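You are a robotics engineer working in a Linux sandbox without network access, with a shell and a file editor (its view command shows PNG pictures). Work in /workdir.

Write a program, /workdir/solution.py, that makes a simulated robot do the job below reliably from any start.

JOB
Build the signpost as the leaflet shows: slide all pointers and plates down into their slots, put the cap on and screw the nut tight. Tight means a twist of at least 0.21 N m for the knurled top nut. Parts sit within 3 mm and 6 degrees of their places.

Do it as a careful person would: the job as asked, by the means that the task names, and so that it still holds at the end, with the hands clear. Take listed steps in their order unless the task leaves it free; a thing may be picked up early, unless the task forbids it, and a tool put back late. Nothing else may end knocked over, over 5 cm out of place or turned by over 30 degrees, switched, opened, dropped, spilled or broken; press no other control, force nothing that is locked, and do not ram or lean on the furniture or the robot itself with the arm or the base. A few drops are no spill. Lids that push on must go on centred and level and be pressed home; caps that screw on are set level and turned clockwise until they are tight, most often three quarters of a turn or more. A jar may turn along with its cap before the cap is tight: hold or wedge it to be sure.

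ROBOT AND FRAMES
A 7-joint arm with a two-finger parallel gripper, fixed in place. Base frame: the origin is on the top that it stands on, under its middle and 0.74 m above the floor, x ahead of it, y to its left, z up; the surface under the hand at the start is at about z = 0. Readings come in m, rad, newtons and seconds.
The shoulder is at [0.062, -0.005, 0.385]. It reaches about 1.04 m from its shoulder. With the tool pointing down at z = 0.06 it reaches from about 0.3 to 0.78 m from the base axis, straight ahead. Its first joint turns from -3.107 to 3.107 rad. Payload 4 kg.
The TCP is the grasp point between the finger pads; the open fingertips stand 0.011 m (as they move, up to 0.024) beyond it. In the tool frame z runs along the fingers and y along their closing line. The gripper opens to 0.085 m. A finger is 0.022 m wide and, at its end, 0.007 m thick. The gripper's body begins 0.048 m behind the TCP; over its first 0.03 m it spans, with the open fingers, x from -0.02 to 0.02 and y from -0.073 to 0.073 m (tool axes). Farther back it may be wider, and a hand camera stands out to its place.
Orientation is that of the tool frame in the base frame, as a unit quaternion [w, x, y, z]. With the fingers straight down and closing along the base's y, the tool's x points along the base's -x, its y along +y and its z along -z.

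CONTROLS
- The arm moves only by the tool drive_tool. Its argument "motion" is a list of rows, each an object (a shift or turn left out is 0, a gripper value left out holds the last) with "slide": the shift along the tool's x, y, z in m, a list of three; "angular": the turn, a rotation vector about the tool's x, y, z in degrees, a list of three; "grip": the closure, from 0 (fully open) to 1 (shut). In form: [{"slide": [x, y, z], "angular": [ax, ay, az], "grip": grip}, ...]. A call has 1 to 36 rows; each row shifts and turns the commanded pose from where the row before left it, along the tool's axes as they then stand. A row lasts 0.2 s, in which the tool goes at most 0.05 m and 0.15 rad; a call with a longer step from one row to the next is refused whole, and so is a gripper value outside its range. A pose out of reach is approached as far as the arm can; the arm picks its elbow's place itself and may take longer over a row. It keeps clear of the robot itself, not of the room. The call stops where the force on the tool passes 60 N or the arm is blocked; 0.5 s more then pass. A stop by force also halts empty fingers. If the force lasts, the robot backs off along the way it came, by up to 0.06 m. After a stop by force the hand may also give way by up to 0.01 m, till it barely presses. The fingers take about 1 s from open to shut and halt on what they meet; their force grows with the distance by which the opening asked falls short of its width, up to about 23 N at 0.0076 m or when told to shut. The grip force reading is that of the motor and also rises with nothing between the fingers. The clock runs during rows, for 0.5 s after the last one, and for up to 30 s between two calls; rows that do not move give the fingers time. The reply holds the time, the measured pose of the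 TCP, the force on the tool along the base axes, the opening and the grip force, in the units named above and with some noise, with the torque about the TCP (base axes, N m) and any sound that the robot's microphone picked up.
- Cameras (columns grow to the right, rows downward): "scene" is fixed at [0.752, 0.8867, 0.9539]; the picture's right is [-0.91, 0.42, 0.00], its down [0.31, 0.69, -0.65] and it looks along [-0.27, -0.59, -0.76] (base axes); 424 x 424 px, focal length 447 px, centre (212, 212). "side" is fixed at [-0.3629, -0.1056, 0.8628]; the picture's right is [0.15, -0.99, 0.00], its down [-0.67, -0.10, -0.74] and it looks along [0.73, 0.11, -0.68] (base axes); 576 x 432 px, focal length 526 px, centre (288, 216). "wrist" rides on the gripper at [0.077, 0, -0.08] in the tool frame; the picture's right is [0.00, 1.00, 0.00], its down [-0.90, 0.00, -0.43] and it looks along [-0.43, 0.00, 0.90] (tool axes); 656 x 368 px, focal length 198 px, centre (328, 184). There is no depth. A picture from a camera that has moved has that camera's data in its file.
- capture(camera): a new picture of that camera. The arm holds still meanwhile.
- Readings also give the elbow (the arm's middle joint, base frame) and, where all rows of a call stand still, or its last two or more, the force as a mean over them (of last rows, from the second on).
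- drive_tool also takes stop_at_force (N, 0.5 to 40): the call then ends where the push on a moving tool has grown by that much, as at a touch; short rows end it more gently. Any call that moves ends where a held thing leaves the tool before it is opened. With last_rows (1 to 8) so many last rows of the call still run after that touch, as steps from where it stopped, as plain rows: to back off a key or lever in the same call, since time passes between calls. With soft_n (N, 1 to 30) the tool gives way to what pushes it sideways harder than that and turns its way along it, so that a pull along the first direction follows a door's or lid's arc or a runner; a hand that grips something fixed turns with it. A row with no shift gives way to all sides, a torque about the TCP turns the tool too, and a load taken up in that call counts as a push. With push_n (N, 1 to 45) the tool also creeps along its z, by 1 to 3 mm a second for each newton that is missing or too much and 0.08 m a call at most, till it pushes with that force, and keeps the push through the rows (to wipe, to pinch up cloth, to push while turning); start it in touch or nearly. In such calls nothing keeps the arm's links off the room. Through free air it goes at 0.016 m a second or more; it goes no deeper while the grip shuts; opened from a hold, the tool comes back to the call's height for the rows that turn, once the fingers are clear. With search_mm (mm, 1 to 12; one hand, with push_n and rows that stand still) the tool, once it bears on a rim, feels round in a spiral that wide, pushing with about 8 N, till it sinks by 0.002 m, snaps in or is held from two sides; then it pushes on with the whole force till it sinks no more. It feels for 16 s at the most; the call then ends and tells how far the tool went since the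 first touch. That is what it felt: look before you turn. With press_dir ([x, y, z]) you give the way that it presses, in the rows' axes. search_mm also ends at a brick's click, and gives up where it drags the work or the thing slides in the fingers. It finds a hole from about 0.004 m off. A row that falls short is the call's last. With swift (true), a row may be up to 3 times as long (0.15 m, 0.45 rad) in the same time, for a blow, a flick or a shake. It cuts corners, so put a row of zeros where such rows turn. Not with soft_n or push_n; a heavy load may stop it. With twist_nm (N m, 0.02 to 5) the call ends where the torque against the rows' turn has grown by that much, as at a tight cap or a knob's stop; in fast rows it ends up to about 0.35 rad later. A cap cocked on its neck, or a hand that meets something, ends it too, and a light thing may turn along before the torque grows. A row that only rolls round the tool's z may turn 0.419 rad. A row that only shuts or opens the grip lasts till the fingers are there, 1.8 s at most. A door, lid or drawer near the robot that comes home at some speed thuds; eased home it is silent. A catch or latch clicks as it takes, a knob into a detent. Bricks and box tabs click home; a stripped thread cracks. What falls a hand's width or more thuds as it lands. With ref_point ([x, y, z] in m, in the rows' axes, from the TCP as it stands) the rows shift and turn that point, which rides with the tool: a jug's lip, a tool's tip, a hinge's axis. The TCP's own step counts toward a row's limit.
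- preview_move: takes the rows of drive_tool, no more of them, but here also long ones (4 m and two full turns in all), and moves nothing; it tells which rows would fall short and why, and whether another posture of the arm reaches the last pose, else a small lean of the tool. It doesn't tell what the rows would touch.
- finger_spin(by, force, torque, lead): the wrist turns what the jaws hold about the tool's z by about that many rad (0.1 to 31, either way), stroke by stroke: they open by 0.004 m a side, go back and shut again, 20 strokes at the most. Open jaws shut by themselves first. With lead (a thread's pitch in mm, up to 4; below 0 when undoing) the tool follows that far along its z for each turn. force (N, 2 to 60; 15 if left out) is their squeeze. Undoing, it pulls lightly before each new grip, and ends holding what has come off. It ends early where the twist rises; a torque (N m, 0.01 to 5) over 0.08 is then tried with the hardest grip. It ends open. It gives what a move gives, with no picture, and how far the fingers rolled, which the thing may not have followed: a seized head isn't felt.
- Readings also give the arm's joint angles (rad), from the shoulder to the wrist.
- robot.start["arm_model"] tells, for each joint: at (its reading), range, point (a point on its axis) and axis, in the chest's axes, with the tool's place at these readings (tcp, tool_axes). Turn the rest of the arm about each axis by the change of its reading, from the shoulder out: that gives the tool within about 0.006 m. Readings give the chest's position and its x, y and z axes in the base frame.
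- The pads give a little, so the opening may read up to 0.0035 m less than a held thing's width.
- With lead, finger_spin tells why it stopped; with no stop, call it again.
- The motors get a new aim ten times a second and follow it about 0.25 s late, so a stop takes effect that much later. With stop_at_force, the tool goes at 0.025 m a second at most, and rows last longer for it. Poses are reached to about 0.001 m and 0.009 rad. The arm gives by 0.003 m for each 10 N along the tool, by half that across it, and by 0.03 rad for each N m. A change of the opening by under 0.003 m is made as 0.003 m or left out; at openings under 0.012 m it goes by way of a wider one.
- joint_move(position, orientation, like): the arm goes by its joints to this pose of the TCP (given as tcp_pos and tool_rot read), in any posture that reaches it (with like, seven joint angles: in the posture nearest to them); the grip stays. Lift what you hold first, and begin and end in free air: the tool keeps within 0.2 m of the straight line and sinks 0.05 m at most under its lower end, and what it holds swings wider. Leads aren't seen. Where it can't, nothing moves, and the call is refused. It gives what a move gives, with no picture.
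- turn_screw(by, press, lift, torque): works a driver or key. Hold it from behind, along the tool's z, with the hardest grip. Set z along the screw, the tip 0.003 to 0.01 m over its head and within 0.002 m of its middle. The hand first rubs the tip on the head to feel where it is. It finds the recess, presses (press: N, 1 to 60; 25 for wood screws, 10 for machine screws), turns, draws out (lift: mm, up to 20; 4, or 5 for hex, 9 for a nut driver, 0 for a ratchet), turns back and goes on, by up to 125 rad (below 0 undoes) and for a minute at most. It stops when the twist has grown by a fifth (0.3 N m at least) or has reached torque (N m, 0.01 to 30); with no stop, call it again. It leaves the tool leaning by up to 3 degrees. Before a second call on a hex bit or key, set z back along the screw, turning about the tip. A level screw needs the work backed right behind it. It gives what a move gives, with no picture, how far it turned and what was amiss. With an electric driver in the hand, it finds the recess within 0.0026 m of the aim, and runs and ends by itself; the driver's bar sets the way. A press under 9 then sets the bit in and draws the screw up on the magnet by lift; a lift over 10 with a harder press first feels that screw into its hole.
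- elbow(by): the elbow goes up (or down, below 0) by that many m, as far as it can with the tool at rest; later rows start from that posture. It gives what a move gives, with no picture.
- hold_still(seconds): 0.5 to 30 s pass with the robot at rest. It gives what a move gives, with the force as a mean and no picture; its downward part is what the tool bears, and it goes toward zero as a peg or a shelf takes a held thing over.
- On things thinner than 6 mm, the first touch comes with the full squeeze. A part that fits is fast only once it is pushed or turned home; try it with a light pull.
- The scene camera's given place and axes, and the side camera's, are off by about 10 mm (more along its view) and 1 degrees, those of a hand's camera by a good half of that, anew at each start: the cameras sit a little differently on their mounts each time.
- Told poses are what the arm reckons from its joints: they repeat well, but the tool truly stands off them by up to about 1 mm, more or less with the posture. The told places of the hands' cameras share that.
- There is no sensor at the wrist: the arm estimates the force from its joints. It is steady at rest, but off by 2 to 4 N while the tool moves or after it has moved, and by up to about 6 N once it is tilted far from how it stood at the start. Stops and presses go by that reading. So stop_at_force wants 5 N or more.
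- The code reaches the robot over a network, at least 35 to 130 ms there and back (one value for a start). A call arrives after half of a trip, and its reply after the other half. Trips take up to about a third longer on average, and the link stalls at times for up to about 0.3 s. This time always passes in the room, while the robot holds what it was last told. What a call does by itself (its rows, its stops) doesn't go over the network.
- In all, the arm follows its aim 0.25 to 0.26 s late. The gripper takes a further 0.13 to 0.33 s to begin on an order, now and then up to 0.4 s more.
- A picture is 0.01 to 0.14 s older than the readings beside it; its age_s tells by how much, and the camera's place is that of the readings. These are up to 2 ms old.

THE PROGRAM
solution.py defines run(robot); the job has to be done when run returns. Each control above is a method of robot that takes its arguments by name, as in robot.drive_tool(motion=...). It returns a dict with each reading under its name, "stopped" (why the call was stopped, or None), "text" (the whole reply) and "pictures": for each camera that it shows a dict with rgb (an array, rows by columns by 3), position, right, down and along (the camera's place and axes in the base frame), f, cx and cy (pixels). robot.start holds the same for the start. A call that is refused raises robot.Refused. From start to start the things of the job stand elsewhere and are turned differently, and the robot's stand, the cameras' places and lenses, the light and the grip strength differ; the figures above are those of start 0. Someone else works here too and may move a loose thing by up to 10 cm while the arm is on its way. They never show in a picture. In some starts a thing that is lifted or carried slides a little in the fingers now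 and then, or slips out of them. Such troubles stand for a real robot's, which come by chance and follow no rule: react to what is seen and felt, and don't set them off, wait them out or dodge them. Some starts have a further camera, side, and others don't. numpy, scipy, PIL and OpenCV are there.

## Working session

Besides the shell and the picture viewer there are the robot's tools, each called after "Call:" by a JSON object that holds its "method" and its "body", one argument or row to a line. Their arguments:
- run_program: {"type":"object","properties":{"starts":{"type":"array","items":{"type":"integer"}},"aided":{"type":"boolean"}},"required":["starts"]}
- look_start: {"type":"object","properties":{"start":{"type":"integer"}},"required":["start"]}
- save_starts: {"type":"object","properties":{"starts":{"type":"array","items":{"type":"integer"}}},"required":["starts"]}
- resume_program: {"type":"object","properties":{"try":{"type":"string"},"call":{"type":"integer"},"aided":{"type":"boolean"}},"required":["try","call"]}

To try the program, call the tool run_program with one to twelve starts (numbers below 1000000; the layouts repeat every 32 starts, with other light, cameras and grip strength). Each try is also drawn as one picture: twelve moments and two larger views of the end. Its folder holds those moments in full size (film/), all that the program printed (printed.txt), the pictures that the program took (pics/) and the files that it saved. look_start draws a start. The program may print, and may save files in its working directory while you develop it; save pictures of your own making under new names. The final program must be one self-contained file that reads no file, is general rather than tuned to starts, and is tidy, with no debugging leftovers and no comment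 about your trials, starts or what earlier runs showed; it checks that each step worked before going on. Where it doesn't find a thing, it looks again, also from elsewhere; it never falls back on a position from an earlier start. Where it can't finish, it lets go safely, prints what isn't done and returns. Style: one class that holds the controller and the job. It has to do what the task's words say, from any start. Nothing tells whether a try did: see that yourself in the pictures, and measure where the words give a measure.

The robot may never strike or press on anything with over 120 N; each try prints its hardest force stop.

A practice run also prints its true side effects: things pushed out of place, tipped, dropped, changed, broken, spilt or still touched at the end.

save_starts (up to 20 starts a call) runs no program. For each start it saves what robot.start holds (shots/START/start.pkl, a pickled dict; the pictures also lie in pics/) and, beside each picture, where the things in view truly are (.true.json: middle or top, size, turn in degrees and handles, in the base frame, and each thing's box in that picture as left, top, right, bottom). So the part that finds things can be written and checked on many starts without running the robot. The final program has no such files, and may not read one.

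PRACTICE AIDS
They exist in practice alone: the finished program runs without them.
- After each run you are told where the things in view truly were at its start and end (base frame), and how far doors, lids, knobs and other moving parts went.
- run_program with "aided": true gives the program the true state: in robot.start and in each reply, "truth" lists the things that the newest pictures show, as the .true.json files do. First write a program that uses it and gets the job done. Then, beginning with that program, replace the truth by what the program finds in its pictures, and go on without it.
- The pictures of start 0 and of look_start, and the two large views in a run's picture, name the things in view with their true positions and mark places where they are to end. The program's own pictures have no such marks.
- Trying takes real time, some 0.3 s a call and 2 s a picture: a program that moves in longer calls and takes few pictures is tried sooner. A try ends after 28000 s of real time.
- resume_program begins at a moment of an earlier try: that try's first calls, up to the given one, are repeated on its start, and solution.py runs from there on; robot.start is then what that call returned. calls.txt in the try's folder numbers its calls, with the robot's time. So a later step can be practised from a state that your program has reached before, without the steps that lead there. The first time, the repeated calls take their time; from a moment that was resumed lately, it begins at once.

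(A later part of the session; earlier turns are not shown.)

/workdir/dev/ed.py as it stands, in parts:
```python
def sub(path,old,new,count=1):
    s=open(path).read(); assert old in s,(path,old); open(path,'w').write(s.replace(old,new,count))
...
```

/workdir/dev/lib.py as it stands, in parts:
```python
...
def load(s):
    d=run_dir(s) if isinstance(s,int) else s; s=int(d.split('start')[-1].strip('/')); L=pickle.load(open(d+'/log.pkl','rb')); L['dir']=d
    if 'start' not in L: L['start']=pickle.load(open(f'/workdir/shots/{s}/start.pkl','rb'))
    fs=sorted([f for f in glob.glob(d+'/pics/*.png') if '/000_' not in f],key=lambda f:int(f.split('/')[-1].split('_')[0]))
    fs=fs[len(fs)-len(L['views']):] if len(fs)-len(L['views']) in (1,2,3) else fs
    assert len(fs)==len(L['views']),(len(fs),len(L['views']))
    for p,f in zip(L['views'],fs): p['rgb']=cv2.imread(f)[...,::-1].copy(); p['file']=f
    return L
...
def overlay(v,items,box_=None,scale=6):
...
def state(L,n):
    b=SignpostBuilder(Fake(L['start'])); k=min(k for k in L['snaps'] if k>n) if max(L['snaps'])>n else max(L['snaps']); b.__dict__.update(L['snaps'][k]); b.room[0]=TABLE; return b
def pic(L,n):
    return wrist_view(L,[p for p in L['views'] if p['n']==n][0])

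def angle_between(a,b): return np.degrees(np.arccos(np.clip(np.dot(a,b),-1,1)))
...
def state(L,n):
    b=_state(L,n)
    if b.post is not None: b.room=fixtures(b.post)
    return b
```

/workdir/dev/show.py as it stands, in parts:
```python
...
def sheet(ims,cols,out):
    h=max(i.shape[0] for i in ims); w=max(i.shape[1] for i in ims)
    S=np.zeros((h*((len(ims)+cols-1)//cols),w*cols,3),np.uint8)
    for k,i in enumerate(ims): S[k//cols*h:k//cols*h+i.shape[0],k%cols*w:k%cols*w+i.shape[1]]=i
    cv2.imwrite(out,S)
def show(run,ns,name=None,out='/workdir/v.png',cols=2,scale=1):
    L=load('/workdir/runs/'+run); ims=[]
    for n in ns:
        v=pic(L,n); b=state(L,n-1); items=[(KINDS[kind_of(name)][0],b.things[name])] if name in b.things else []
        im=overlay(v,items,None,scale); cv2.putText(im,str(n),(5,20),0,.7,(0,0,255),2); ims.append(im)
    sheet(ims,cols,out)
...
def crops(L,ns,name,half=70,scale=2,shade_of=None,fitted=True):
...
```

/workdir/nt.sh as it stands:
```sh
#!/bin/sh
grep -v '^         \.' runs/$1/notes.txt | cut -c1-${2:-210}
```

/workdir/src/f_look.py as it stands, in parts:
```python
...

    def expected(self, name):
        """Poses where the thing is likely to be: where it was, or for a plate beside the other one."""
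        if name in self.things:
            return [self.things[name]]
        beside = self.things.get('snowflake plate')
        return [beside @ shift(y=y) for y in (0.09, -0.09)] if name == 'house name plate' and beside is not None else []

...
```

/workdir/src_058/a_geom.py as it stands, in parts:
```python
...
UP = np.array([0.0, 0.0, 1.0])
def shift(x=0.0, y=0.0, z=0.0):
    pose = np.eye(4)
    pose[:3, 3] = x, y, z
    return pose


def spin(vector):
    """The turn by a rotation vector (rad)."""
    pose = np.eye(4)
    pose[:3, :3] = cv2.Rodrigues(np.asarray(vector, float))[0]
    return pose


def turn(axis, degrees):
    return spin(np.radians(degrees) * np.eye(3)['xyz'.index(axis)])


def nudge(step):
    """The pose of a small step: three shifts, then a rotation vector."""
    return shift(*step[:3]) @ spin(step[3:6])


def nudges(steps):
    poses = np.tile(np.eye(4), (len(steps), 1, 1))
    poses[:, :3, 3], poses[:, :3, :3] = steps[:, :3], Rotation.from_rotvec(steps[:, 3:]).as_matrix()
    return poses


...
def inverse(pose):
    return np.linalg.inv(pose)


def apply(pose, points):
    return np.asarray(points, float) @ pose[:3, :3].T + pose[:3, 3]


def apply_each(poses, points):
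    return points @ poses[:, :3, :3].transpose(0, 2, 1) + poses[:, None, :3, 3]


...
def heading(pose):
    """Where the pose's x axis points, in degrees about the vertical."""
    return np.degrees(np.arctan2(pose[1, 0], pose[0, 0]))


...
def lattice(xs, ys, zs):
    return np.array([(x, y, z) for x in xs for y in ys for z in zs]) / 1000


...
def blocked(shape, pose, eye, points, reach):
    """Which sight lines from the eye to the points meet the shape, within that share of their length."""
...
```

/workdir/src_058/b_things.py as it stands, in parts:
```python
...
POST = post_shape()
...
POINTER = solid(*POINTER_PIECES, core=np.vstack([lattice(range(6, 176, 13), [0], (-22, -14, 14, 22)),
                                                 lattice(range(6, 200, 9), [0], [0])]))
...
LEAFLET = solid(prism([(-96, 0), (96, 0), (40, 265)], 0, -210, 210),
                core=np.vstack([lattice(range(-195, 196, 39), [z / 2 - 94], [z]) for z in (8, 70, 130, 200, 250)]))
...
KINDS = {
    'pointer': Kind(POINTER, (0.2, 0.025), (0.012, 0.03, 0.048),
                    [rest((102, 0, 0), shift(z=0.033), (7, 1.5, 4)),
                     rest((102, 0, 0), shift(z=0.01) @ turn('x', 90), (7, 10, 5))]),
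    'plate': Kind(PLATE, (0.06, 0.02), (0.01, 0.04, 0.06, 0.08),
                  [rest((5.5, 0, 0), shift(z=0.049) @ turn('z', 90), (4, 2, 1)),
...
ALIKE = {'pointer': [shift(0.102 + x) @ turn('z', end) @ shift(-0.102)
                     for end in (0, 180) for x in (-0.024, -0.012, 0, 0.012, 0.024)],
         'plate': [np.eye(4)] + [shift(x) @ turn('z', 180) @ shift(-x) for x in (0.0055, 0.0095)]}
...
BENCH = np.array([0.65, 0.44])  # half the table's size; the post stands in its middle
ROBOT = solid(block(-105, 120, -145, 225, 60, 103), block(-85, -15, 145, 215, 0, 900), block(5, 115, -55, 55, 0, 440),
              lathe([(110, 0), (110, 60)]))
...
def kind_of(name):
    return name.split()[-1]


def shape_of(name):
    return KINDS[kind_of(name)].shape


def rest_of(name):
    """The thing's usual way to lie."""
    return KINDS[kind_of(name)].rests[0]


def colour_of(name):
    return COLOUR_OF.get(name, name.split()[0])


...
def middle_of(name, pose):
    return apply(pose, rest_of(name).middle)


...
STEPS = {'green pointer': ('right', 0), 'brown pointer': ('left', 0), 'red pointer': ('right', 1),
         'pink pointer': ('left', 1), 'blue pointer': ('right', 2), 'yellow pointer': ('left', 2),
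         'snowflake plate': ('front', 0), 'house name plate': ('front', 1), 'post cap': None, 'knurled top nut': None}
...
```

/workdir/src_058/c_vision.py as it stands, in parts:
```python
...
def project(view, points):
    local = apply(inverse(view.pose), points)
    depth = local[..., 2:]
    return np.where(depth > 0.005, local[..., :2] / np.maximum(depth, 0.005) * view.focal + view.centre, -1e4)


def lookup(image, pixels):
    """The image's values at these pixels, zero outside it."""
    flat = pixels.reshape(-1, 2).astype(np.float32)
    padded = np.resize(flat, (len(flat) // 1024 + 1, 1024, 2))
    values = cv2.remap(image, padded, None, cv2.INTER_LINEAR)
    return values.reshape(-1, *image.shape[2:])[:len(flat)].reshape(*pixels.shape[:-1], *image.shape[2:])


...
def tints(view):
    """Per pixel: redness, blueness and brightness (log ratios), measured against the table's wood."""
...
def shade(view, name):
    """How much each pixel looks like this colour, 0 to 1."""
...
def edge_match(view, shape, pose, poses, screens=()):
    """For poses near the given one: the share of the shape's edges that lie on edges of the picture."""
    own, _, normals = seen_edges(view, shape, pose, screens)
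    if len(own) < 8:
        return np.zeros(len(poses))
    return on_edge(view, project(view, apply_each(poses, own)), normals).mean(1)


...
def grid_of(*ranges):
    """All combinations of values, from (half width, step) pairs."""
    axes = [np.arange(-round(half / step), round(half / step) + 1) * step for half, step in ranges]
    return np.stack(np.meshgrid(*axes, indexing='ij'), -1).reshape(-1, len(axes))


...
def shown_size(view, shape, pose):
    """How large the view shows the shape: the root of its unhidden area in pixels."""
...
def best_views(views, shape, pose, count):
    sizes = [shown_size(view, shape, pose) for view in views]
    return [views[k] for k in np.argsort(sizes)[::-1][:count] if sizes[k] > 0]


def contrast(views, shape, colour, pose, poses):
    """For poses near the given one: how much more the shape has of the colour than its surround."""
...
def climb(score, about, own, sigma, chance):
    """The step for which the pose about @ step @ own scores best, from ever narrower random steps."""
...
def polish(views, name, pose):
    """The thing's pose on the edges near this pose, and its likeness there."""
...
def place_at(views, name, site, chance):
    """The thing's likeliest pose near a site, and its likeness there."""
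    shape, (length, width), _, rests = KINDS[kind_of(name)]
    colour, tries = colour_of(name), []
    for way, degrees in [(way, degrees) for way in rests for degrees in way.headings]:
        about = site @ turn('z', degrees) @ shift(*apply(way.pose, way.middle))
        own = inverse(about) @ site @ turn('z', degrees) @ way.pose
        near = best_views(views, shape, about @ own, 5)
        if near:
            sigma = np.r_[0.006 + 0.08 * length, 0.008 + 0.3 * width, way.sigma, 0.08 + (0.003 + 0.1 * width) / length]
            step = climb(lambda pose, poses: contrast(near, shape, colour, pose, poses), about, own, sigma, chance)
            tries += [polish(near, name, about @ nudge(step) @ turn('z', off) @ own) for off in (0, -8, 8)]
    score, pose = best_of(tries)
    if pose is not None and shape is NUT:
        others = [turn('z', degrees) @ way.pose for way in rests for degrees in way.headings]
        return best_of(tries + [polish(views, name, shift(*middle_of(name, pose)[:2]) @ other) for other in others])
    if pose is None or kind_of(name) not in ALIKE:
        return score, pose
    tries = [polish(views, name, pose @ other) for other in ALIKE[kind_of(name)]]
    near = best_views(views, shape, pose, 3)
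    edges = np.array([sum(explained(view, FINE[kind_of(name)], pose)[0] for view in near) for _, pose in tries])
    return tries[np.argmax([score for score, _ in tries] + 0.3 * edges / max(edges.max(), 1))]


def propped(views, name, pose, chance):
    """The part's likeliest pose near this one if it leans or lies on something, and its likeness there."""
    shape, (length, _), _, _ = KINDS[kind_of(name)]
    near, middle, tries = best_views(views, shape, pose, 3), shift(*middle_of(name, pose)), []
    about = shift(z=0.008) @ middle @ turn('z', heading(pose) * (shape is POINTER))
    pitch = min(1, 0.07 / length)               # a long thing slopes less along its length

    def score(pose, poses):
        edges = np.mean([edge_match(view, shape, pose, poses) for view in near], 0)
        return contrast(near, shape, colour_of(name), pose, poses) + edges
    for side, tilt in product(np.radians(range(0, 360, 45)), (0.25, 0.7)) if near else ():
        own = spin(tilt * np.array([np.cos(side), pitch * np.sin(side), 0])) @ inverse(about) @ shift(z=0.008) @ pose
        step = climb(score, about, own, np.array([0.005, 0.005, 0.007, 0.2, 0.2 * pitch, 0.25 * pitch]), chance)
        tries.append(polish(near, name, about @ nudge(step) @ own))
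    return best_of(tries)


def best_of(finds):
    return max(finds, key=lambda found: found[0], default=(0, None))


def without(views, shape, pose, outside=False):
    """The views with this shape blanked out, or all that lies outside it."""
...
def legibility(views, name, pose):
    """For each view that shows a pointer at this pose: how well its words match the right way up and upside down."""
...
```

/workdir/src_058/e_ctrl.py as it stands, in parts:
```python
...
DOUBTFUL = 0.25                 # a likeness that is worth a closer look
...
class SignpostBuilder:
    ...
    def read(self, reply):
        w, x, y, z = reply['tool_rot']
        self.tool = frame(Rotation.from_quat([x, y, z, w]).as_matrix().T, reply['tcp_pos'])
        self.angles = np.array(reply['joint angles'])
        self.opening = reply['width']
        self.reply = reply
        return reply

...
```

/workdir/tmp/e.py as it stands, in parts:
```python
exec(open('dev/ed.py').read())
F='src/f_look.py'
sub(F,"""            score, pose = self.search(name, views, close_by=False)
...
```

```bash
cd /workdir && ./nt.sh 062_start140 | tail -8; ./nt.sh 063_start141 | tail -12; cat > tmp/s1.py <<'E'
exec(open('/workdir/dev/show.py').read())
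L=load('/workdir/runs/061_start134'); ns=[p['n'] for p in L['views'] if p['cam']=='wrist' and 16<p['n']<60]; print(ns)
ims=crops(L,ns,'brown pointer',half=80,scale=1.3,shade_of='brown',fitted=False)[:16]
L=load('/workdir/runs/063_start141'); ns=[p['n'] for p in L['views'] if p['cam']=='wrist' and 16<p['n']<70]; print(ns)
ims+=crops(L,ns,'brown pointer',half=80,scale=1.3,shade_of='brown',fitted=False)[:14]
sheet(ims,6,'v.png')
E
python tmp/s1.py >/dev/null
```

```text
[ 806| 710] 28 survey | yello 0.17 d[-20  66 -66] yaw-152 tilt2/72 | house 0.35 d[1 0 1] yaw1 tilt0/0
[ 857| 744] 37 post [0.2607 0.1505] 89.6 lens [-2.7  2.4 -4.8 -0.3  0.2  0.6]
[ 879| 771] 47   explored 4
[ 904| 796] 53   explored 4
[ 939| 825] call 68 POSTURE [-0.93 -0.01  0.    2.19  0.1   1.14  2.27] [-0.7  -0.02  0.23  2.19  0.1   1.14  2.27]
[ 939| 830] 69 survey | yello 0.35 d[ 14  62 -61] yaw-172 tilt4/72
[ 962| 846] 79 locate yellow pointer d[ 16  56 -65] yaw-174 tilt2/72 0.44 0.06/0.05
[ 962| 846] end 5
[ 482| 370] 22 post [0.2601 0.2996] 90.0 lens [-5.1 -6.4 10.6 -0.4  0.3 -0.3]
[ 482| 371] 22   explored 2
[ 501| 439] 32 survey | pink  0.36 d[ 81   9 -88] yaw-134 tilt94/90 | brown 0.38 d[-6  1 -1] yaw4 tilt3/79
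[ 536| 457] 35   explored 2
[ 545| 462] call 38 POSTURE [ 0.44 -0.03  0.71  2.14  0.52  0.37  2.47] [ 0.3  -0.02  0.57  2.13  0.51  0.38  2.47]
[ 548| 463] call 39 POSTURE [1.15 0.05 0.   2.32 0.63 0.37 2.13] [ 0.97  0.06 -0.19  2.31  0.68  0.39  2.09]
[ 556| 469] 44 post [0.2601 0.2996] 89.8 lens [-4.7 -6.4 11.5 -0.4  0.2 -0.2]
[ 580| 499] 57 survey | brown 0.11 d[-339  144  -12] yaw-53 tilt88/79
[ 625| 542] 74 survey | brown 0.16 d[17 -7  9] yaw-3 tilt5/79
[ 687| 605] 98 survey | brown 0.09 d[ 15 902 -14] yaw15 tilt78/79
[ 727| 647] 114 survey | brown 0.32 d[-6 -1  1] yaw3 tilt2/79
[ 727| 647] end 1
```

View /workdir/v.png

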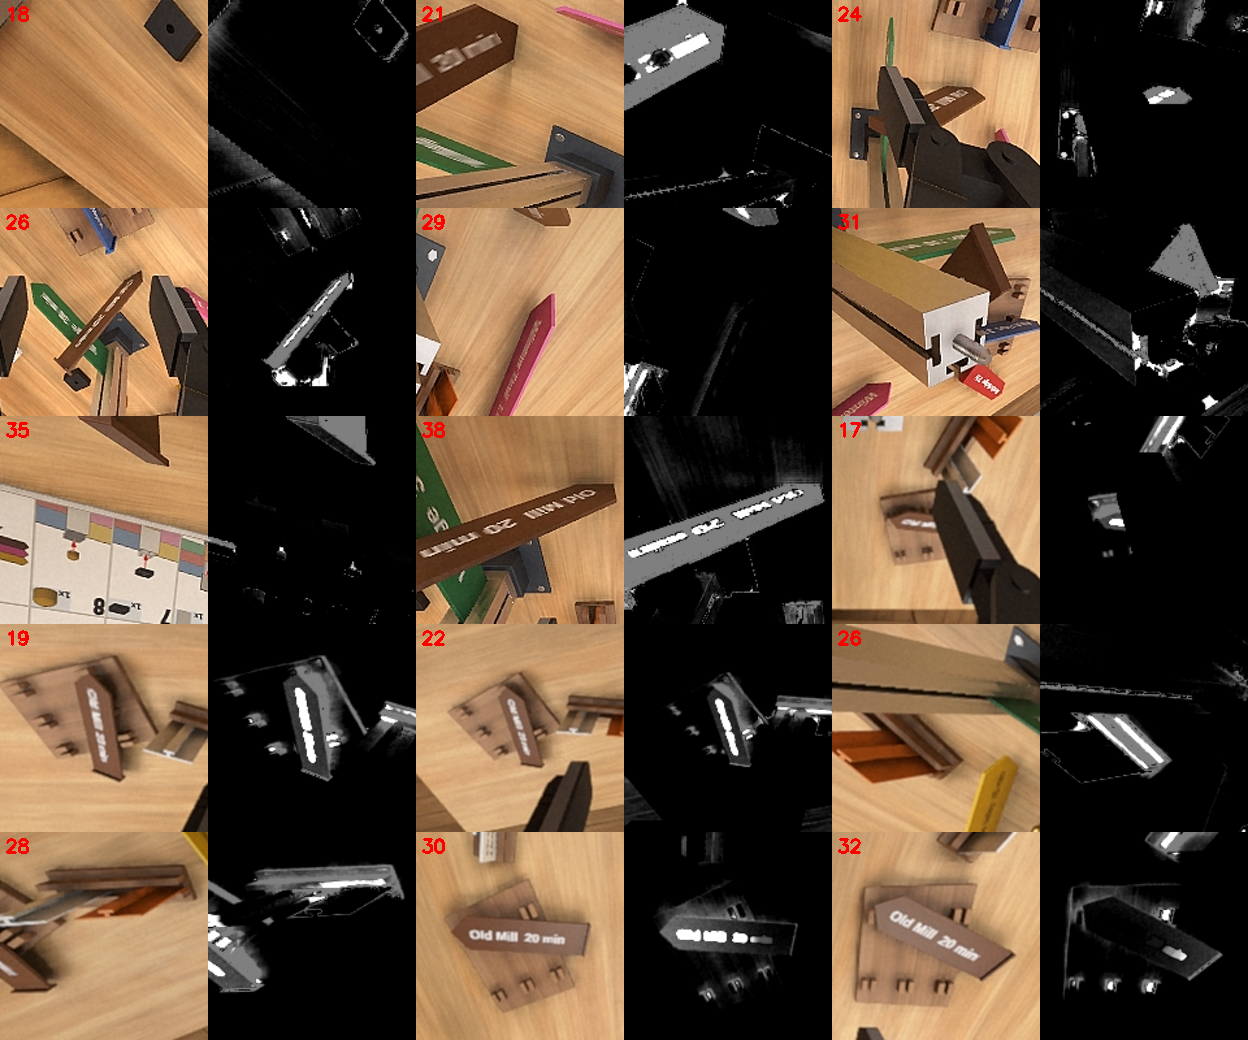

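```bash
cd /workdir && cat > tmp/s2.py <<'E'
exec(open('/workdir/dev/show.py').read())
L=load('/workdir/runs/063_start141'); name='brown pointer'
b=state(L,114); P=b.things[name]
ns=[p['n'] for p in L['views'] if p['cam']=='wrist' and p['n']>44]
V={n:pic(L,n) for n in ns}
near=[V[n] for n in ns if np.linalg.norm(V[n].pose[:3,3]-middle_of(name,P))<.33 and shown_size(V[n],POINTER,P)>0]
for o in ALIKE['pointer']:
    s,Q=polish(near,name,P@o); print(round(s,2),(mid:=middle_of(name,Q)).round(3),round(heading(Q)),legibility(near,name,Q).max(0).round(2))
s,Q=best_of([polish(near,name,P@o) for o in ALIKE['pointer']])
for n in ns:
    v=V[n]
    if shown_size(v,POINTER,Q)>20:
        px=project(v,apply(Q,lattice(range(20,170,10),[0],(-20,20)))); t=lookup(tints(v),px)
        print(n,round(shown_size(v,POINTER,Q)),np.median(t,0).round(2),'contrast %.2f edge %.2f'%(contrast([v],POINTER,'brown',Q,Q[None])[0],edge_match(v,POINTER,Q,Q[None])[0]),legibility([v],name,Q).max().round(2))
E
OMP_NUM_THREADS=1 python tmp/s2.py
```

```text
-0.03 [0.45  0.875 0.013] 179 [0.02 0.08]
-0.03 [0.437 0.876 0.012] 179 [0.08 0.01]
-0.03 [0.427 0.875 0.013] 180 [0.15 0.08]
-0.03 [0.413 0.875 0.011] 179 [0.16 0.08]
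-0.03 [0.401 0.874 0.011] -180 [0.15 0.07]
-0.07 [0.448 0.874 0.012] 0 [0.02 0.11]
-0.03 [0.438 0.873 0.012] -1 [0.02 0.03]
-0.11 [0.424 0.873 0.012] 0 [0.08 0.02]
-0.03 [0.413 0.875 0.012] 0 [0.15 0.08]
-0.03 [0.401 0.874 0.012] 0 [0.15 0.08]
55 41 [ 0.02 -0.02 -0.06] contrast 0.00 edge -0.00 0.03
57 23 [ 0.02 -0.03 -0.05] contrast 0.00 edge 0.00 0.07
69 32 [ 0.01 -0.   -0.03] contrast 0.00 edge 0.04 0.04
93 30 [ 0.   -0.01 -0.03] contrast 0.00 edge 0.03 0.01
101 72 [ 0.02 -0.05 -0.08] contrast 0.00 edge 0.01 0.03
105 62 [-0.01  0.01  0.05] contrast 0.00 edge 0.01 0.02
109 31 [ 0.01 -0.02 -0.05] contrast 0.00 edge 0.03 0.02
```

```bash
cd /workdir && sed -i "s/^b=state(L,114); P=b.things\[name\]/P=shift(.41,-.027,.026)@turn('z',165)@turn('x',80)@shift(-.1025)/" tmp/s2.py && OMP_NUM_THREADS=1 python tmp/s2.py
```

```text
0.08 [ 0.436 -0.034  0.024] 164 [0.48 0.5 ]
0.09 [ 0.426 -0.031  0.025] 164 [0.63 0.53]
0.3 [ 0.41  -0.027  0.028] 164 [0.78 0.58]
0.15 [ 0.403 -0.026  0.026] 165 [0.75 0.57]
0.1 [ 0.389 -0.021  0.029] 164 [0.44 0.41]
0.09 [ 0.437 -0.034  0.024] -16 [0.49 0.5 ]
0.12 [ 0.424 -0.03   0.026] -16 [0.5  0.46]
0.14 [ 0.414 -0.028  0.027] -16 [0.79 0.57]
0.11 [ 0.403 -0.025  0.028] -15 [0.79 0.58]
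0.09 [ 0.392 -0.021  0.029] -15 [0.79 0.58]
46 79 [ 0.04  0.15 -0.48] contrast 0.06 edge 0.43 0.72
49 73 [ 0.02  0.2  -0.49] contrast 0.08 edge 0.66 0.76
51 68 [ 0.07  0.14 -0.57] contrast -0.08 edge 0.36 0.77
53 44 [ 0.09  0.1  -0.58] contrast 0.35 edge 0.50 0.78
55 25 [ 0.04 -0.01 -0.23] contrast 0.27 edge 0.35 0.3
72 52 [ 0.06  0.13 -0.54] contrast 0.05 edge 0.39 0.78
74 51 [ 0.08  0.14 -0.53] contrast 0.24 edge 0.41 0.8
76 78 [ 0.1   0.12 -0.6 ] contrast 0.16 edge 0.56 0.78
79 64 [ 0.18 -0.01 -0.73] contrast 0.47 edge 0.51 0.72
81 77 [ 0.08  0.16 -0.54] contrast 0.08 edge 0.56 0.77
83 69 [ 0.17  0.02 -0.67] contrast 0.44 edge 0.46 0.7
85 77 [ 0.07  0.16 -0.55] contrast 0.08 edge 0.58 0.77
88 66 [ 0.14  0.07 -0.58] contrast 0.35 edge 0.41 0.68
96 53 [ 0.08  0.12 -0.55] contrast 0.11 edge 0.38 0.78
98 48 [ 0.07  0.14 -0.53] contrast 0.20 edge 0.41 0.8
112 56 [ 0.1   0.11 -0.58] contrast 0.21 edge 0.36 0.78
114 52 [ 0.09  0.11 -0.58] contrast 0.41 edge 0.50 0.81
```

```bash
cd /workdir && python - <<'E'
exec(open('dev/ed.py').read())
sub('src/c_vision.py',"""    if pose is None or kind_of(name) not in ALIKE:
        return score, pose
    tries = [polish(views, name, pose @ other) for other in ALIKE[kind_of(name)]]
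    near = best_views(views, shape, pose, 3)
""","""    return way_round(views, name, pose) if pose is not None and kind_of(name) in ALIKE else (score, pose)


def way_round(views, name, pose):
    \"\"\"The likeliest of the poses in which the part looks much as in this one, and its likeness there.\"\"\"
    tries = [polish(views, name, pose @ other) for other in ALIKE[kind_of(name)]]
    near = best_views(views, shape_of(name), pose, 3)
""")
sub('src/c_vision.py',"""def propped(views, name, pose, chance):
    \"\"\"The part's likeliest pose near this one if it leans or lies on something, and its likeness there.\"\"\"
    shape, (length, _), _, _ = KINDS[kind_of(name)]
    near, middle, tries = best_views(views, shape, pose, 3), shift(*middle_of(name, pose)), []
    about = shift(z=0.008) @ middle @ turn('z', heading(pose) * (shape is POINTER))
    pitch = min(1, 0.07 / length)               # a long thing slopes less along its length

    def score(pose, poses):
        edges = np.mean([edge_match(view, shape, pose, poses) for view in near], 0)
        return contrast(near, shape, colour_of(name), pose, poses) + edges
    for side, tilt in product(np.radians(range(0, 360, 45)), (0.25, 0.7)) if near else ():
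        own = spin(tilt * np.array([np.cos(side), pitch * np.sin(side), 0])) @ inverse(about) @ shift(z=0.008) @ pose
        step = climb(score, about, own, np.array([0.005, 0.005, 0.007, 0.2, 0.2 * pitch, 0.25 * pitch]), chance)
        tries.append(polish(near, name, about @ nudge(step) @ own))
    return best_of(tries)
""","""def home_in(views, name, about, own, sigma, chance):
    \"\"\"The part's likeliest pose about @ step @ own, by colour and edges, and its likeness there.\"\"\"
    def score(pose, poses):
        edges = np.mean([edge_match(view, shape_of(name), pose, poses) for view in views], 0)
        return contrast(views, shape_of(name), colour_of(name), pose, poses) + edges
    return polish(views, name, about @ nudge(climb(score, about, own, np.array(sigma), chance)) @ own)


def propped(views, name, pose, chance):
    \"\"\"The part's likeliest pose near this one if it lies askew on something, and its likeness there.\"\"\"
    shape, (length, _), _, _ = KINDS[kind_of(name)]
    near, middle, tries = best_views(views, shape, pose, 3), shift(*middle_of(name, pose)), []
    about = shift(z=0.008) @ middle @ turn('z', heading(pose) * (shape is POINTER))
    pitch = min(1, 0.07 / length)               # a long thing slopes less along its length
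    for side, tilt in product(np.radians(range(0, 360, 45)), (0.25, 0.7)) if near else ():
        own = spin(tilt * np.array([np.cos(side), pitch * np.sin(side), 0])) @ inverse(about) @ shift(z=0.008) @ pose
        tries.append(home_in(near, name, about, own, [0.005, 0.005, 0.007, 0.2, 0.2 * pitch, 0.25 * pitch], chance))
    return best_of(tries)


def attitudes(views, name, post, chance):
    \"\"\"Rough poses of any attitude, anywhere over the table, in which the views show the part's colour.\"\"\"
    shape, (length, _), _, _ = KINDS[kind_of(name)]
    marks, corners = shape.core[::2] - rest_of(name).middle, np.vstack(shape.corners) - rest_of(name).middle

    def colour_at(points):
        pixels = [project(view, points) for view in views]
        return (sum(lookup(shade(view, colour_of(name)), at) for view, at in zip(views, pixels))
                / sum((lookup(view.clear, at) for view, at in zip(views, pixels)), 2))
    spots = apply(post @ shift(z=0.1), grid_of((BENCH[0], 0.012), (BENCH[1], 0.012), (0.096, 0.012)))
    votes, found = colour_at(spots), []
    bar = max(0.05, 0.5 * votes.max())
    while votes.max() > bar and len(found) < 9:
        around = np.linalg.norm(spots - spots[votes.argmax()], axis=1) < 0.6 * length
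        poses = nudges(np.c_[chance.choice(spots[around][np.argsort(votes[around])[-60:]], 6000),
                             Rotation.from_quat(chance.normal(size=(6000, 4))).as_rotvec()])
        poses[:, 2, 3] -= np.minimum(apply_each(poses, corners)[..., 2].min(1), 0)
        merits = colour_at(apply_each(poses, marks)).mean(1)
        found += list(poses[np.argsort(merits)[-3:]] @ shift(*-rest_of(name).middle))
        votes[around] = 0
    return found
""")
sub('src/f_look.py',"""    def expected(self, name):""","""    def in_sight(self, views, name, pose):
        \"\"\"The views with just those things blanked out that hide some of the part at this pose.\"\"\"
        marks, cut = apply(pose, shape_of(name).core), []
        for view in views:
            for shape, place in self.screens(name):
                if blocked(shape, place, view.pose[:3, 3], marks, 0.97).any():
                    view, = without([view], shape, place)
            cut.append(view)
        return cut

    def screens(self, name):
        \"\"\"The shapes and poses of the things that may hide this one.\"\"\"
        others = [(shape_of(n), pose) for n, pose in self.things.items() if n != name and n in (*STEPS, 'leaflet')]
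        return [(POST, self.post), (ROBOT, np.eye(4))] + others

    def leaning(self, views, name):
        \"\"\"The part's likenesses and poses if it leans against something, in whatever attitude.\"\"\"
        plain, middle, finds = views, shift(*rest_of(name).middle), []
        for shape, place in self.screens(name):
            plain = without(plain, shape, place) if shape in (POST, ROBOT, LEAFLET) else plain
        for pose in self.expected(name) + attitudes(plain, name, self.post, self.chance):
            for spread in (1, 0.4):
                near = best_views(self.in_sight(best_views(views, shape_of(name), pose, 8), name, pose),
                                  shape_of(name), pose, 4)
                if near:
                    sigma = spread * np.array([0.015, 0.008, 0.01, 0.35, 0.12, 0.12])
                    score, pose = home_in(near, name, pose @ middle, inverse(middle), sigma, self.chance)
            if near and score > 0.15:
                finds.append(way_round(near, name, pose))
        return finds

    def expected(self, name):""")
E
cat > tmp/s3.py <<'E'
exec(open('/workdir/dev/show.py').read())
ims=[]
def test(run,name,n,ns):
    L=load('/workdir/runs/'+run); b=state(L,n); L['mount']=b.mount; b.things.pop(name,None)
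    ns=[p['n'] for p in L['views'] if p['cam']=='wrist' and ns[0]<=p['n']<=ns[1]]
    V=[pic(L,k) for k in ns]; t0=time.time(); F=b.leaning(V,name); c=np.array(L['truth'][name]['centre'])
    print(run,len(V),'%.1fs'%(time.time()-t0))
    for s,P in F: print('  %.2f'%s,((apply(P,[.1025,0,0])-c)*1000).round(),'yaw',round(heading(P)),L['truth'][name]['yaw'],'tilt',round(angle_between(P[:3,2],UP)),L['truth'][name]['tilt'],legibility(b.in_sight(V,name,P),name,P).max(0).round(2))
    s,P=best_of(F)
    if P is not None:
        for v in best_views(V,POINTER,P,2):
            u=np.clip(project(v,middle_of(name,P)).astype(int),110,[546,258]); ims.append(overlay(v,[(POINTER,P)],(u[0]-110,u[1]-110,u[0]+110,u[1]+110),1.5))
test('061_start134','brown pointer',57,(17,26))
test('061_start134','brown pointer',57,(36,57))
test('062_start140','yellow pointer',69,(19,28))
test('062_start140','yellow pointer',69,(38,69))
test('063_start141','brown pointer',57,(23,32))
test('063_start141','brown pointer',57,(45,57))
sheet(ims,4,'v.png')
E
OMP_NUM_THREADS=1 python tmp/s3.py
```

```text
Traceback (most recent call last):
  File "/workdir/tmp/s3.py", line 13, in <module>
    test('061_start134','brown pointer',57,(17,26))
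    ~~~~^^^^^^^^^^^^^^^^^^^^^^^^^^^^^^^^^^^^^^^^^^^
  File "/workdir/tmp/s3.py", line 6, in test
    V=[pic(L,k) for k in ns]; t0=time.time(); F=b.leaning(V,name); c=np.array(L['truth'][name]['centre'])
                                                ~~~~~~~~~^^^^^^^^
  File "<string>", line 1507, in leaning
ValueError: The truth value of an array with more than one element is ambiguous. Use a.any() or a.all()
```

```bash
cd /workdir && python - <<'E'
exec(open('dev/ed.py').read())
sub('src/f_look.py',"""        for shape, place in self.screens(name):
            plain = without(plain, shape, place) if shape in (POST, ROBOT, LEAFLET) else plain
""","""        for shape, place in self.screens(name):
            if len(shape.corners) > 2 or shape is LEAFLET:
                plain = without(plain, shape, place)
""")
sub('src/f_look.py',"""        for shape, place in self.screens(name):
            if len(shape.corners) > 2 or shape is LEAFLET:
                plain = without(plain, shape, place)
""","""        for shape, place in self.screens(name):
            if any(shape is motley for motley in (POST, ROBOT, LEAFLET)):
                plain = without(plain, shape, place)
""")
E
OMP_NUM_THREADS=1 python tmp/s3.py
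```

```text
061_start134 4 3.3s
  0.37 [-12.  24. -23.] yaw 99 -92.0 tilt 26 47 [0.13 0.14]
  0.66 [-22.  39.  95.] yaw 128 -92.0 tilt 86 47 [0.13 0.11]
  0.27 [-115.  174.  -24.] yaw 130 -92.0 tilt 88 47 [0.25 0.2 ]
  0.23 [-52.  84.  54.] yaw 141 -92.0 tilt 79 47 [0.11 0.18]
  0.22 [-97. 155.  -8.] yaw -50 -92.0 tilt 93 47 [0.12 0.15]
  0.61 [ 12.   8. 130.] yaw -50 -92.0 tilt 109 47 [0.14 0.22]
  0.66 [  3.  16. 120.] yaw 131 -92.0 tilt 74 47 [0.32 0.29]
  0.30 [ 59. -50. 106.] yaw -57 -92.0 tilt 136 47 [0.19 0.17]
061_start134 6 4.8s
  0.47 [ 5. -4.  4.] yaw -98 -92.0 tilt 60 47 [0.26 0.39]
  0.58 [ 4. -0.  1.] yaw -93 -92.0 tilt 53 47 [0.64 0.48]
  0.26 [-44. -10.  36.] yaw -28 -92.0 tilt 85 47 [0.06 0.14]
  0.44 [ 6. -1. -3.] yaw -94 -92.0 tilt 128 47 [0.47 0.66]
  0.51 [ 3.  3. -1.] yaw -94 -92.0 tilt 51 47 [0.5  0.46]
062_start140 4 1.7s
  0.17 [157. 269.  23.] yaw 45 -109.0 tilt 99 72 [0.1  0.12]
  0.60 [ -53. -140.  134.] yaw -115 -109.0 tilt 61 72 [0.   0.04]
  0.68 [-24. -70.  12.] yaw -117 -109.0 tilt 126 72 [0.08 0.17]
  0.47 [ 17. -11.  82.] yaw -69 -109.0 tilt 141 72 [0.18 0.1 ]
062_start140 8 3.7s
  0.78 [ 1.  0. -1.] yaw -110 -109.0 tilt 108 72 [0.54 0.76]
  0.58 [ 7.  6. -6.] yaw -110 -109.0 tilt 116 72 [0.34 0.44]
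  0.82 [ 1.  0. -1.] yaw -110 -109.0 tilt 72 72 [0.76 0.54]
  0.18 [50. 73. 56.] yaw 57 -109.0 tilt 13 72 [0.24 0.19]
063_start141 4 3.5s
  0.32 [  0. 207.   8.] yaw 82 165.0 tilt 47 79 [0.17 0.08]
  0.23 [ -6. 229.  21.] yaw -76 165.0 tilt 60 79 [0.16 0.12]
  0.39 [ 23. 247. 164.] yaw 97 165.0 tilt 75 79 [0.27 0.3 ]
  0.17 [-51. 153. 117.] yaw -138 165.0 tilt 120 79 [0.16 0.22]
  0.17 [-37. 168.  95.] yaw -148 165.0 tilt 111 79 [0.32 0.19]
  -0.33 [-175.  642.   47.] yaw 47 165.0 tilt 78 79 [0.06 0.  ]
  0.43 [-219.  623.  142.] yaw -161 165.0 tilt 83 79 [0.13 0.  ]
  0.25 [-196.  649.  103.] yaw -152 165.0 tilt 93 79 [0.43 0.45]
063_start141 6 4.3s
  -0.06 [ 8. 10. 60.] yaw -104 165.0 tilt 90 79 [0.19 0.29]
  -0.03 [-18.  21.  62.] yaw -140 165.0 tilt 81 79 [0.18 0.22]
  0.16 [-53. 317.  86.] yaw 133 165.0 tilt 140 79 [0.44 0.4 ]
  0.16 [-55. 712.   7.] yaw 92 165.0 tilt 137 79 [0.38 0.42]
  0.16 [-58. 709.   0.] yaw 88 165.0 tilt 34 79 [0.17 0.15]
```

View /workdir/v.png

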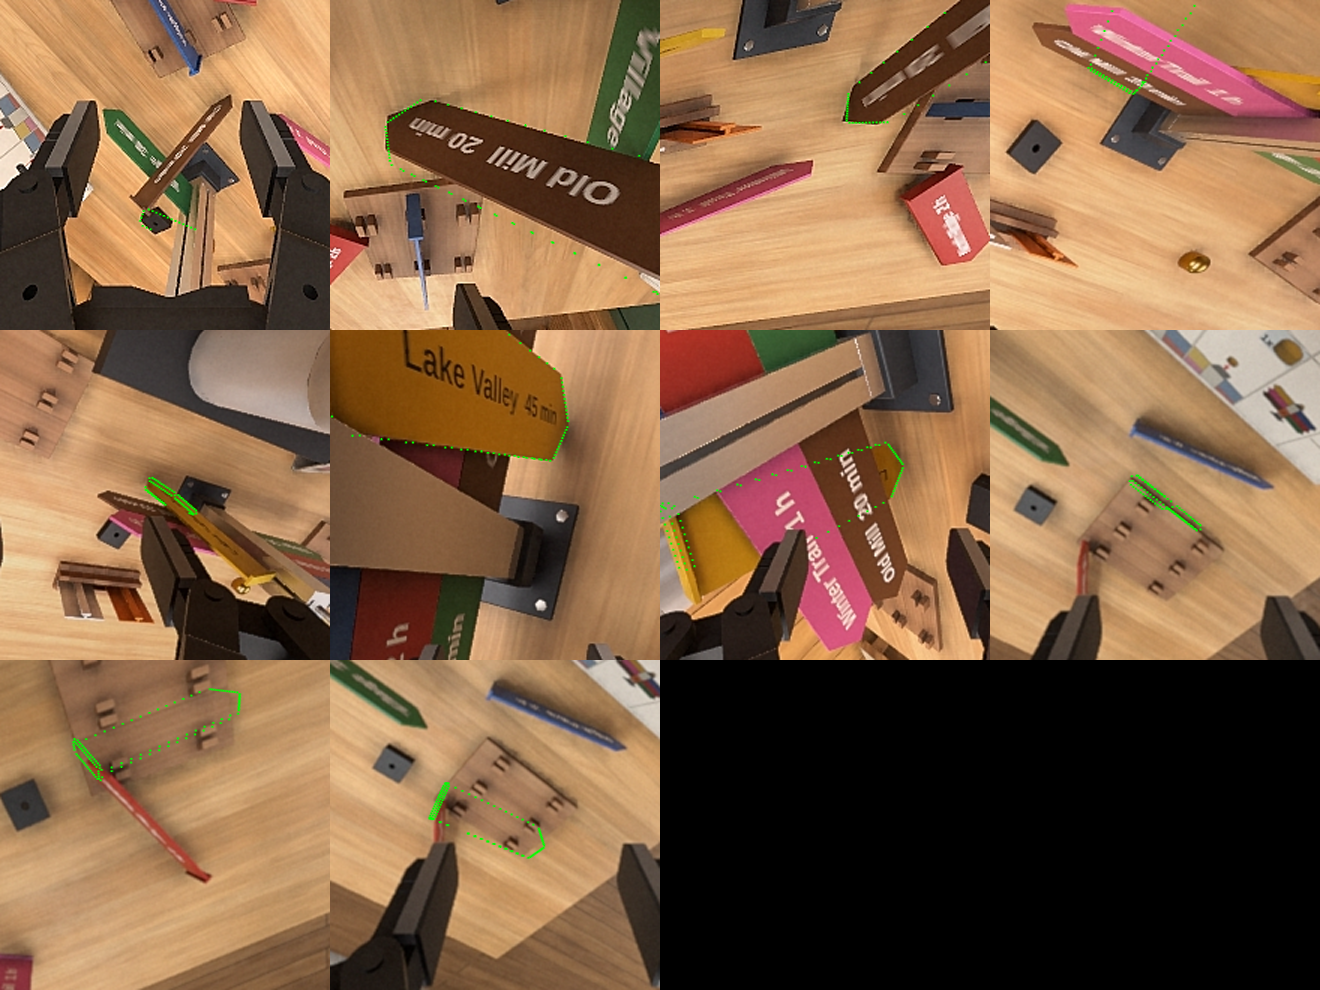

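```bash
cd /workdir && python - <<'E'
exec(open('dev/ed.py').read())
sub('src/c_vision.py',"""        poses[:, 2, 3] -= np.minimum(apply_each(poses, corners)[..., 2].min(1), 0)
""","""        lowest = apply_each(poses, corners)[..., 2].min(1)
        poses[:, 2, 3] += lowest.clip(0, 0.012) - lowest        # one corner bears on the table or on a stand
""")
cut('src/f_look.py',"    def leaning(self, views, name):","    def expected(self, name):",'''    def leaning(self, views, name):
        """The part's likeness and pose if it leans against something, in whatever attitude."""
        shape, middle, plain = shape_of(name), shift(*rest_of(name).middle), views
        for other, place in self.screens(name):
            if any(other is motley for motley in (POST, ROBOT, LEAFLET)):
                plain = without(plain, other, place)

        def refined(pose, spread):
            near = best_views(self.in_sight(best_views(views, shape, pose, 8), name, pose), shape, pose, 4)
            if len(near) < 2:
                return 0, pose
            sigma = spread * np.array([0.015, 0.008, 0.01, 0.35, 0.12, 0.12])
            score, pose = home_in(near, name, pose @ middle, inverse(middle), sigma, self.chance)
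            return way_round(near, name, pose) if score > 0.15 else (score, pose)
        score, pose = best_of([refined(pose, 1) for pose in self.expected(name)
                               + attitudes(plain, name, self.post, self.chance)])
        for spread in (1, 0.6, 0.6, 0.3, 0.3) if score > DOUBTFUL else ():
            score, pose = best_of([(score, pose), refined(pose, spread)])
        return score, pose

''')
E
cat > tmp/s3.py <<'E'
exec(open('/workdir/dev/show.py').read())
ims=[]
def test(run,name,n,ns):
    L=load('/workdir/runs/'+run); b=state(L,n); L['mount']=b.mount; b.things.pop(name,None)
    ns=[p['n'] for p in L['views'] if p['cam']=='wrist' and ns[0]<=p['n']<=ns[1]]
    V=[pic(L,k) for k in ns]; c=np.array(L['truth'][name]['centre'])
    for rep in range(3):
      t0=time.time(); s,P=b.leaning(V,name)
      if P is None: print('none'); continue
      print(run,ns,'%.1fs'%(time.time()-t0),'  %.2f'%s,((apply(P,[.1025,0,0])-c)*1000).round(),'yaw',round(heading(P)),L['truth'][name]['yaw'],'tilt',round(angle_between(P[:3,2],UP)),L['truth'][name]['tilt'],legibility(b.in_sight(V,name,P),name,P).max(0).round(2))
    if P is not None:
        for v in best_views(V,POINTER,P,2):
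            u=np.clip(project(v,middle_of(name,P)).astype(int),150,[506,218]); ims.append(overlay(v,[(POINTER,P)],(u[0]-150,u[1]-150,u[0]+150,u[1]+150),1.1))
test('061_start134','brown pointer',57,(17,26))
test('061_start134','brown pointer',57,(36,42))
test('061_start134','brown pointer',57,(36,57))
test('062_start140','yellow pointer',69,(19,28))
test('062_start140','yellow pointer',69,(38,45))
test('062_start140','yellow pointer',69,(70,79))
test('063_start141','brown pointer',57,(23,32))
test('063_start141','brown pointer',57,(45,49))
sheet(ims,4,'v.png')
E
OMP_NUM_THREADS=1 python tmp/s3.py
```

```text
061_start134 [18, 21, 24, 26] 2.7s   0.60 [ 6. 28. 35.] yaw -99 -92.0 tilt 61 47 [0.15 0.14]
061_start134 [18, 21, 24, 26] 2.9s   0.87 [18. -2. 39.] yaw -56 -92.0 tilt 44 47 [0.12 0.08]
061_start134 [18, 21, 24, 26] 2.9s   0.84 [ 27. -31.  37.] yaw 124 -92.0 tilt 136 47 [0.09 0.17]
061_start134 [38, 41] 3.4s   0.69 [-1.  1. -0.] yaw -92 -92.0 tilt 47 47 [0.77 0.52]
061_start134 [38, 41] 2.5s   0.29 [ 8. 28. 12.] yaw 12 -92.0 tilt 61 47 [0.04 0.12]
061_start134 [38, 41] 1.4s   0.25 [-5. 20. -5.] yaw -65 -92.0 tilt 157 47 [0.19 0.25]
061_start134 [38, 41, 46, 51, 55, 57] 5.1s   0.59 [ 0.  3. -2.] yaw -91 -92.0 tilt 52 47 [0.47 0.45]
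061_start134 [38, 41, 46, 51, 55, 57] 4.8s   0.54 [5. 1. 0.] yaw -95 -92.0 tilt 51 47 [0.64 0.47]
061_start134 [38, 41, 46, 51, 55, 57] 4.9s   0.57 [3. 0. 1.] yaw -91 -92.0 tilt 127 47 [0.48 0.55]
062_start140 [21, 23, 26, 28] 0.5s   0.04 [166. 276.  18.] yaw 51 -109.0 tilt 101 72 [0.33 0.31]
062_start140 [21, 23, 26, 28] 1.0s   0.23 [-19.  77.  28.] yaw -52 -109.0 tilt 105 72 [0.16 0.13]
062_start140 [21, 23, 26, 28] 0.9s   0.25 [-16.  80.  37.] yaw -65 -109.0 tilt 125 72 [0.26 0.23]
062_start140 [42] 0.1s   0.00 [ -1. -18. -32.] yaw 85 -109.0 tilt 21 72 [0.01 0.  ]
062_start140 [42] 0.1s   0.00 [ -1. -31.   6.] yaw -89 -109.0 tilt 119 72 [0.26 0.25]
062_start140 [42] 0.1s   0.00 [ -1. -18.   7.] yaw -73 -109.0 tilt 87 72 [0.11 0.14]
062_start140 [74, 79] 1.9s   0.55 [-43.  21.  16.] yaw 148 -109.0 tilt 126 72 [0.16 0.12]
062_start140 [74, 79] 2.3s   0.52 [-41.  23.  15.] yaw 149 -109.0 tilt 125 72 [0.11 0.08]
062_start140 [74, 79] 0.4s   0.24 [101. -63.   2.] yaw -9 -109.0 tilt 113 72 [0.01 0.05]
063_start141 [26, 28, 30, 32] 4.9s   0.39 [ -4. 170.  -0.] yaw -109 165.0 tilt 14 79 [0.49 0.39]
063_start141 [26, 28, 30, 32] 1.9s   0.22 [-31. 265.  55.] yaw 130 165.0 tilt 74 79 [0.09 0.24]
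063_start141 [26, 28, 30, 32] 3.1s   0.27 [ 13. 250.  30.] yaw 84 165.0 tilt 27 79 [0.14 0.13]
063_start141 [46, 49] 0.4s   0.00 [-42. 410.  46.] yaw -87 165.0 tilt 28 79 [0.19 0.04]
063_start141 [46, 49] 0.4s   0.00 [-55.  -6.  27.] yaw 116 165.0 tilt 142 79 [0.14 0.26]
063_start141 [46, 49] 0.4s   0.08 [-50.  -7.  31.] yaw 125 165.0 tilt 120 79 [0.26 0.25]
```

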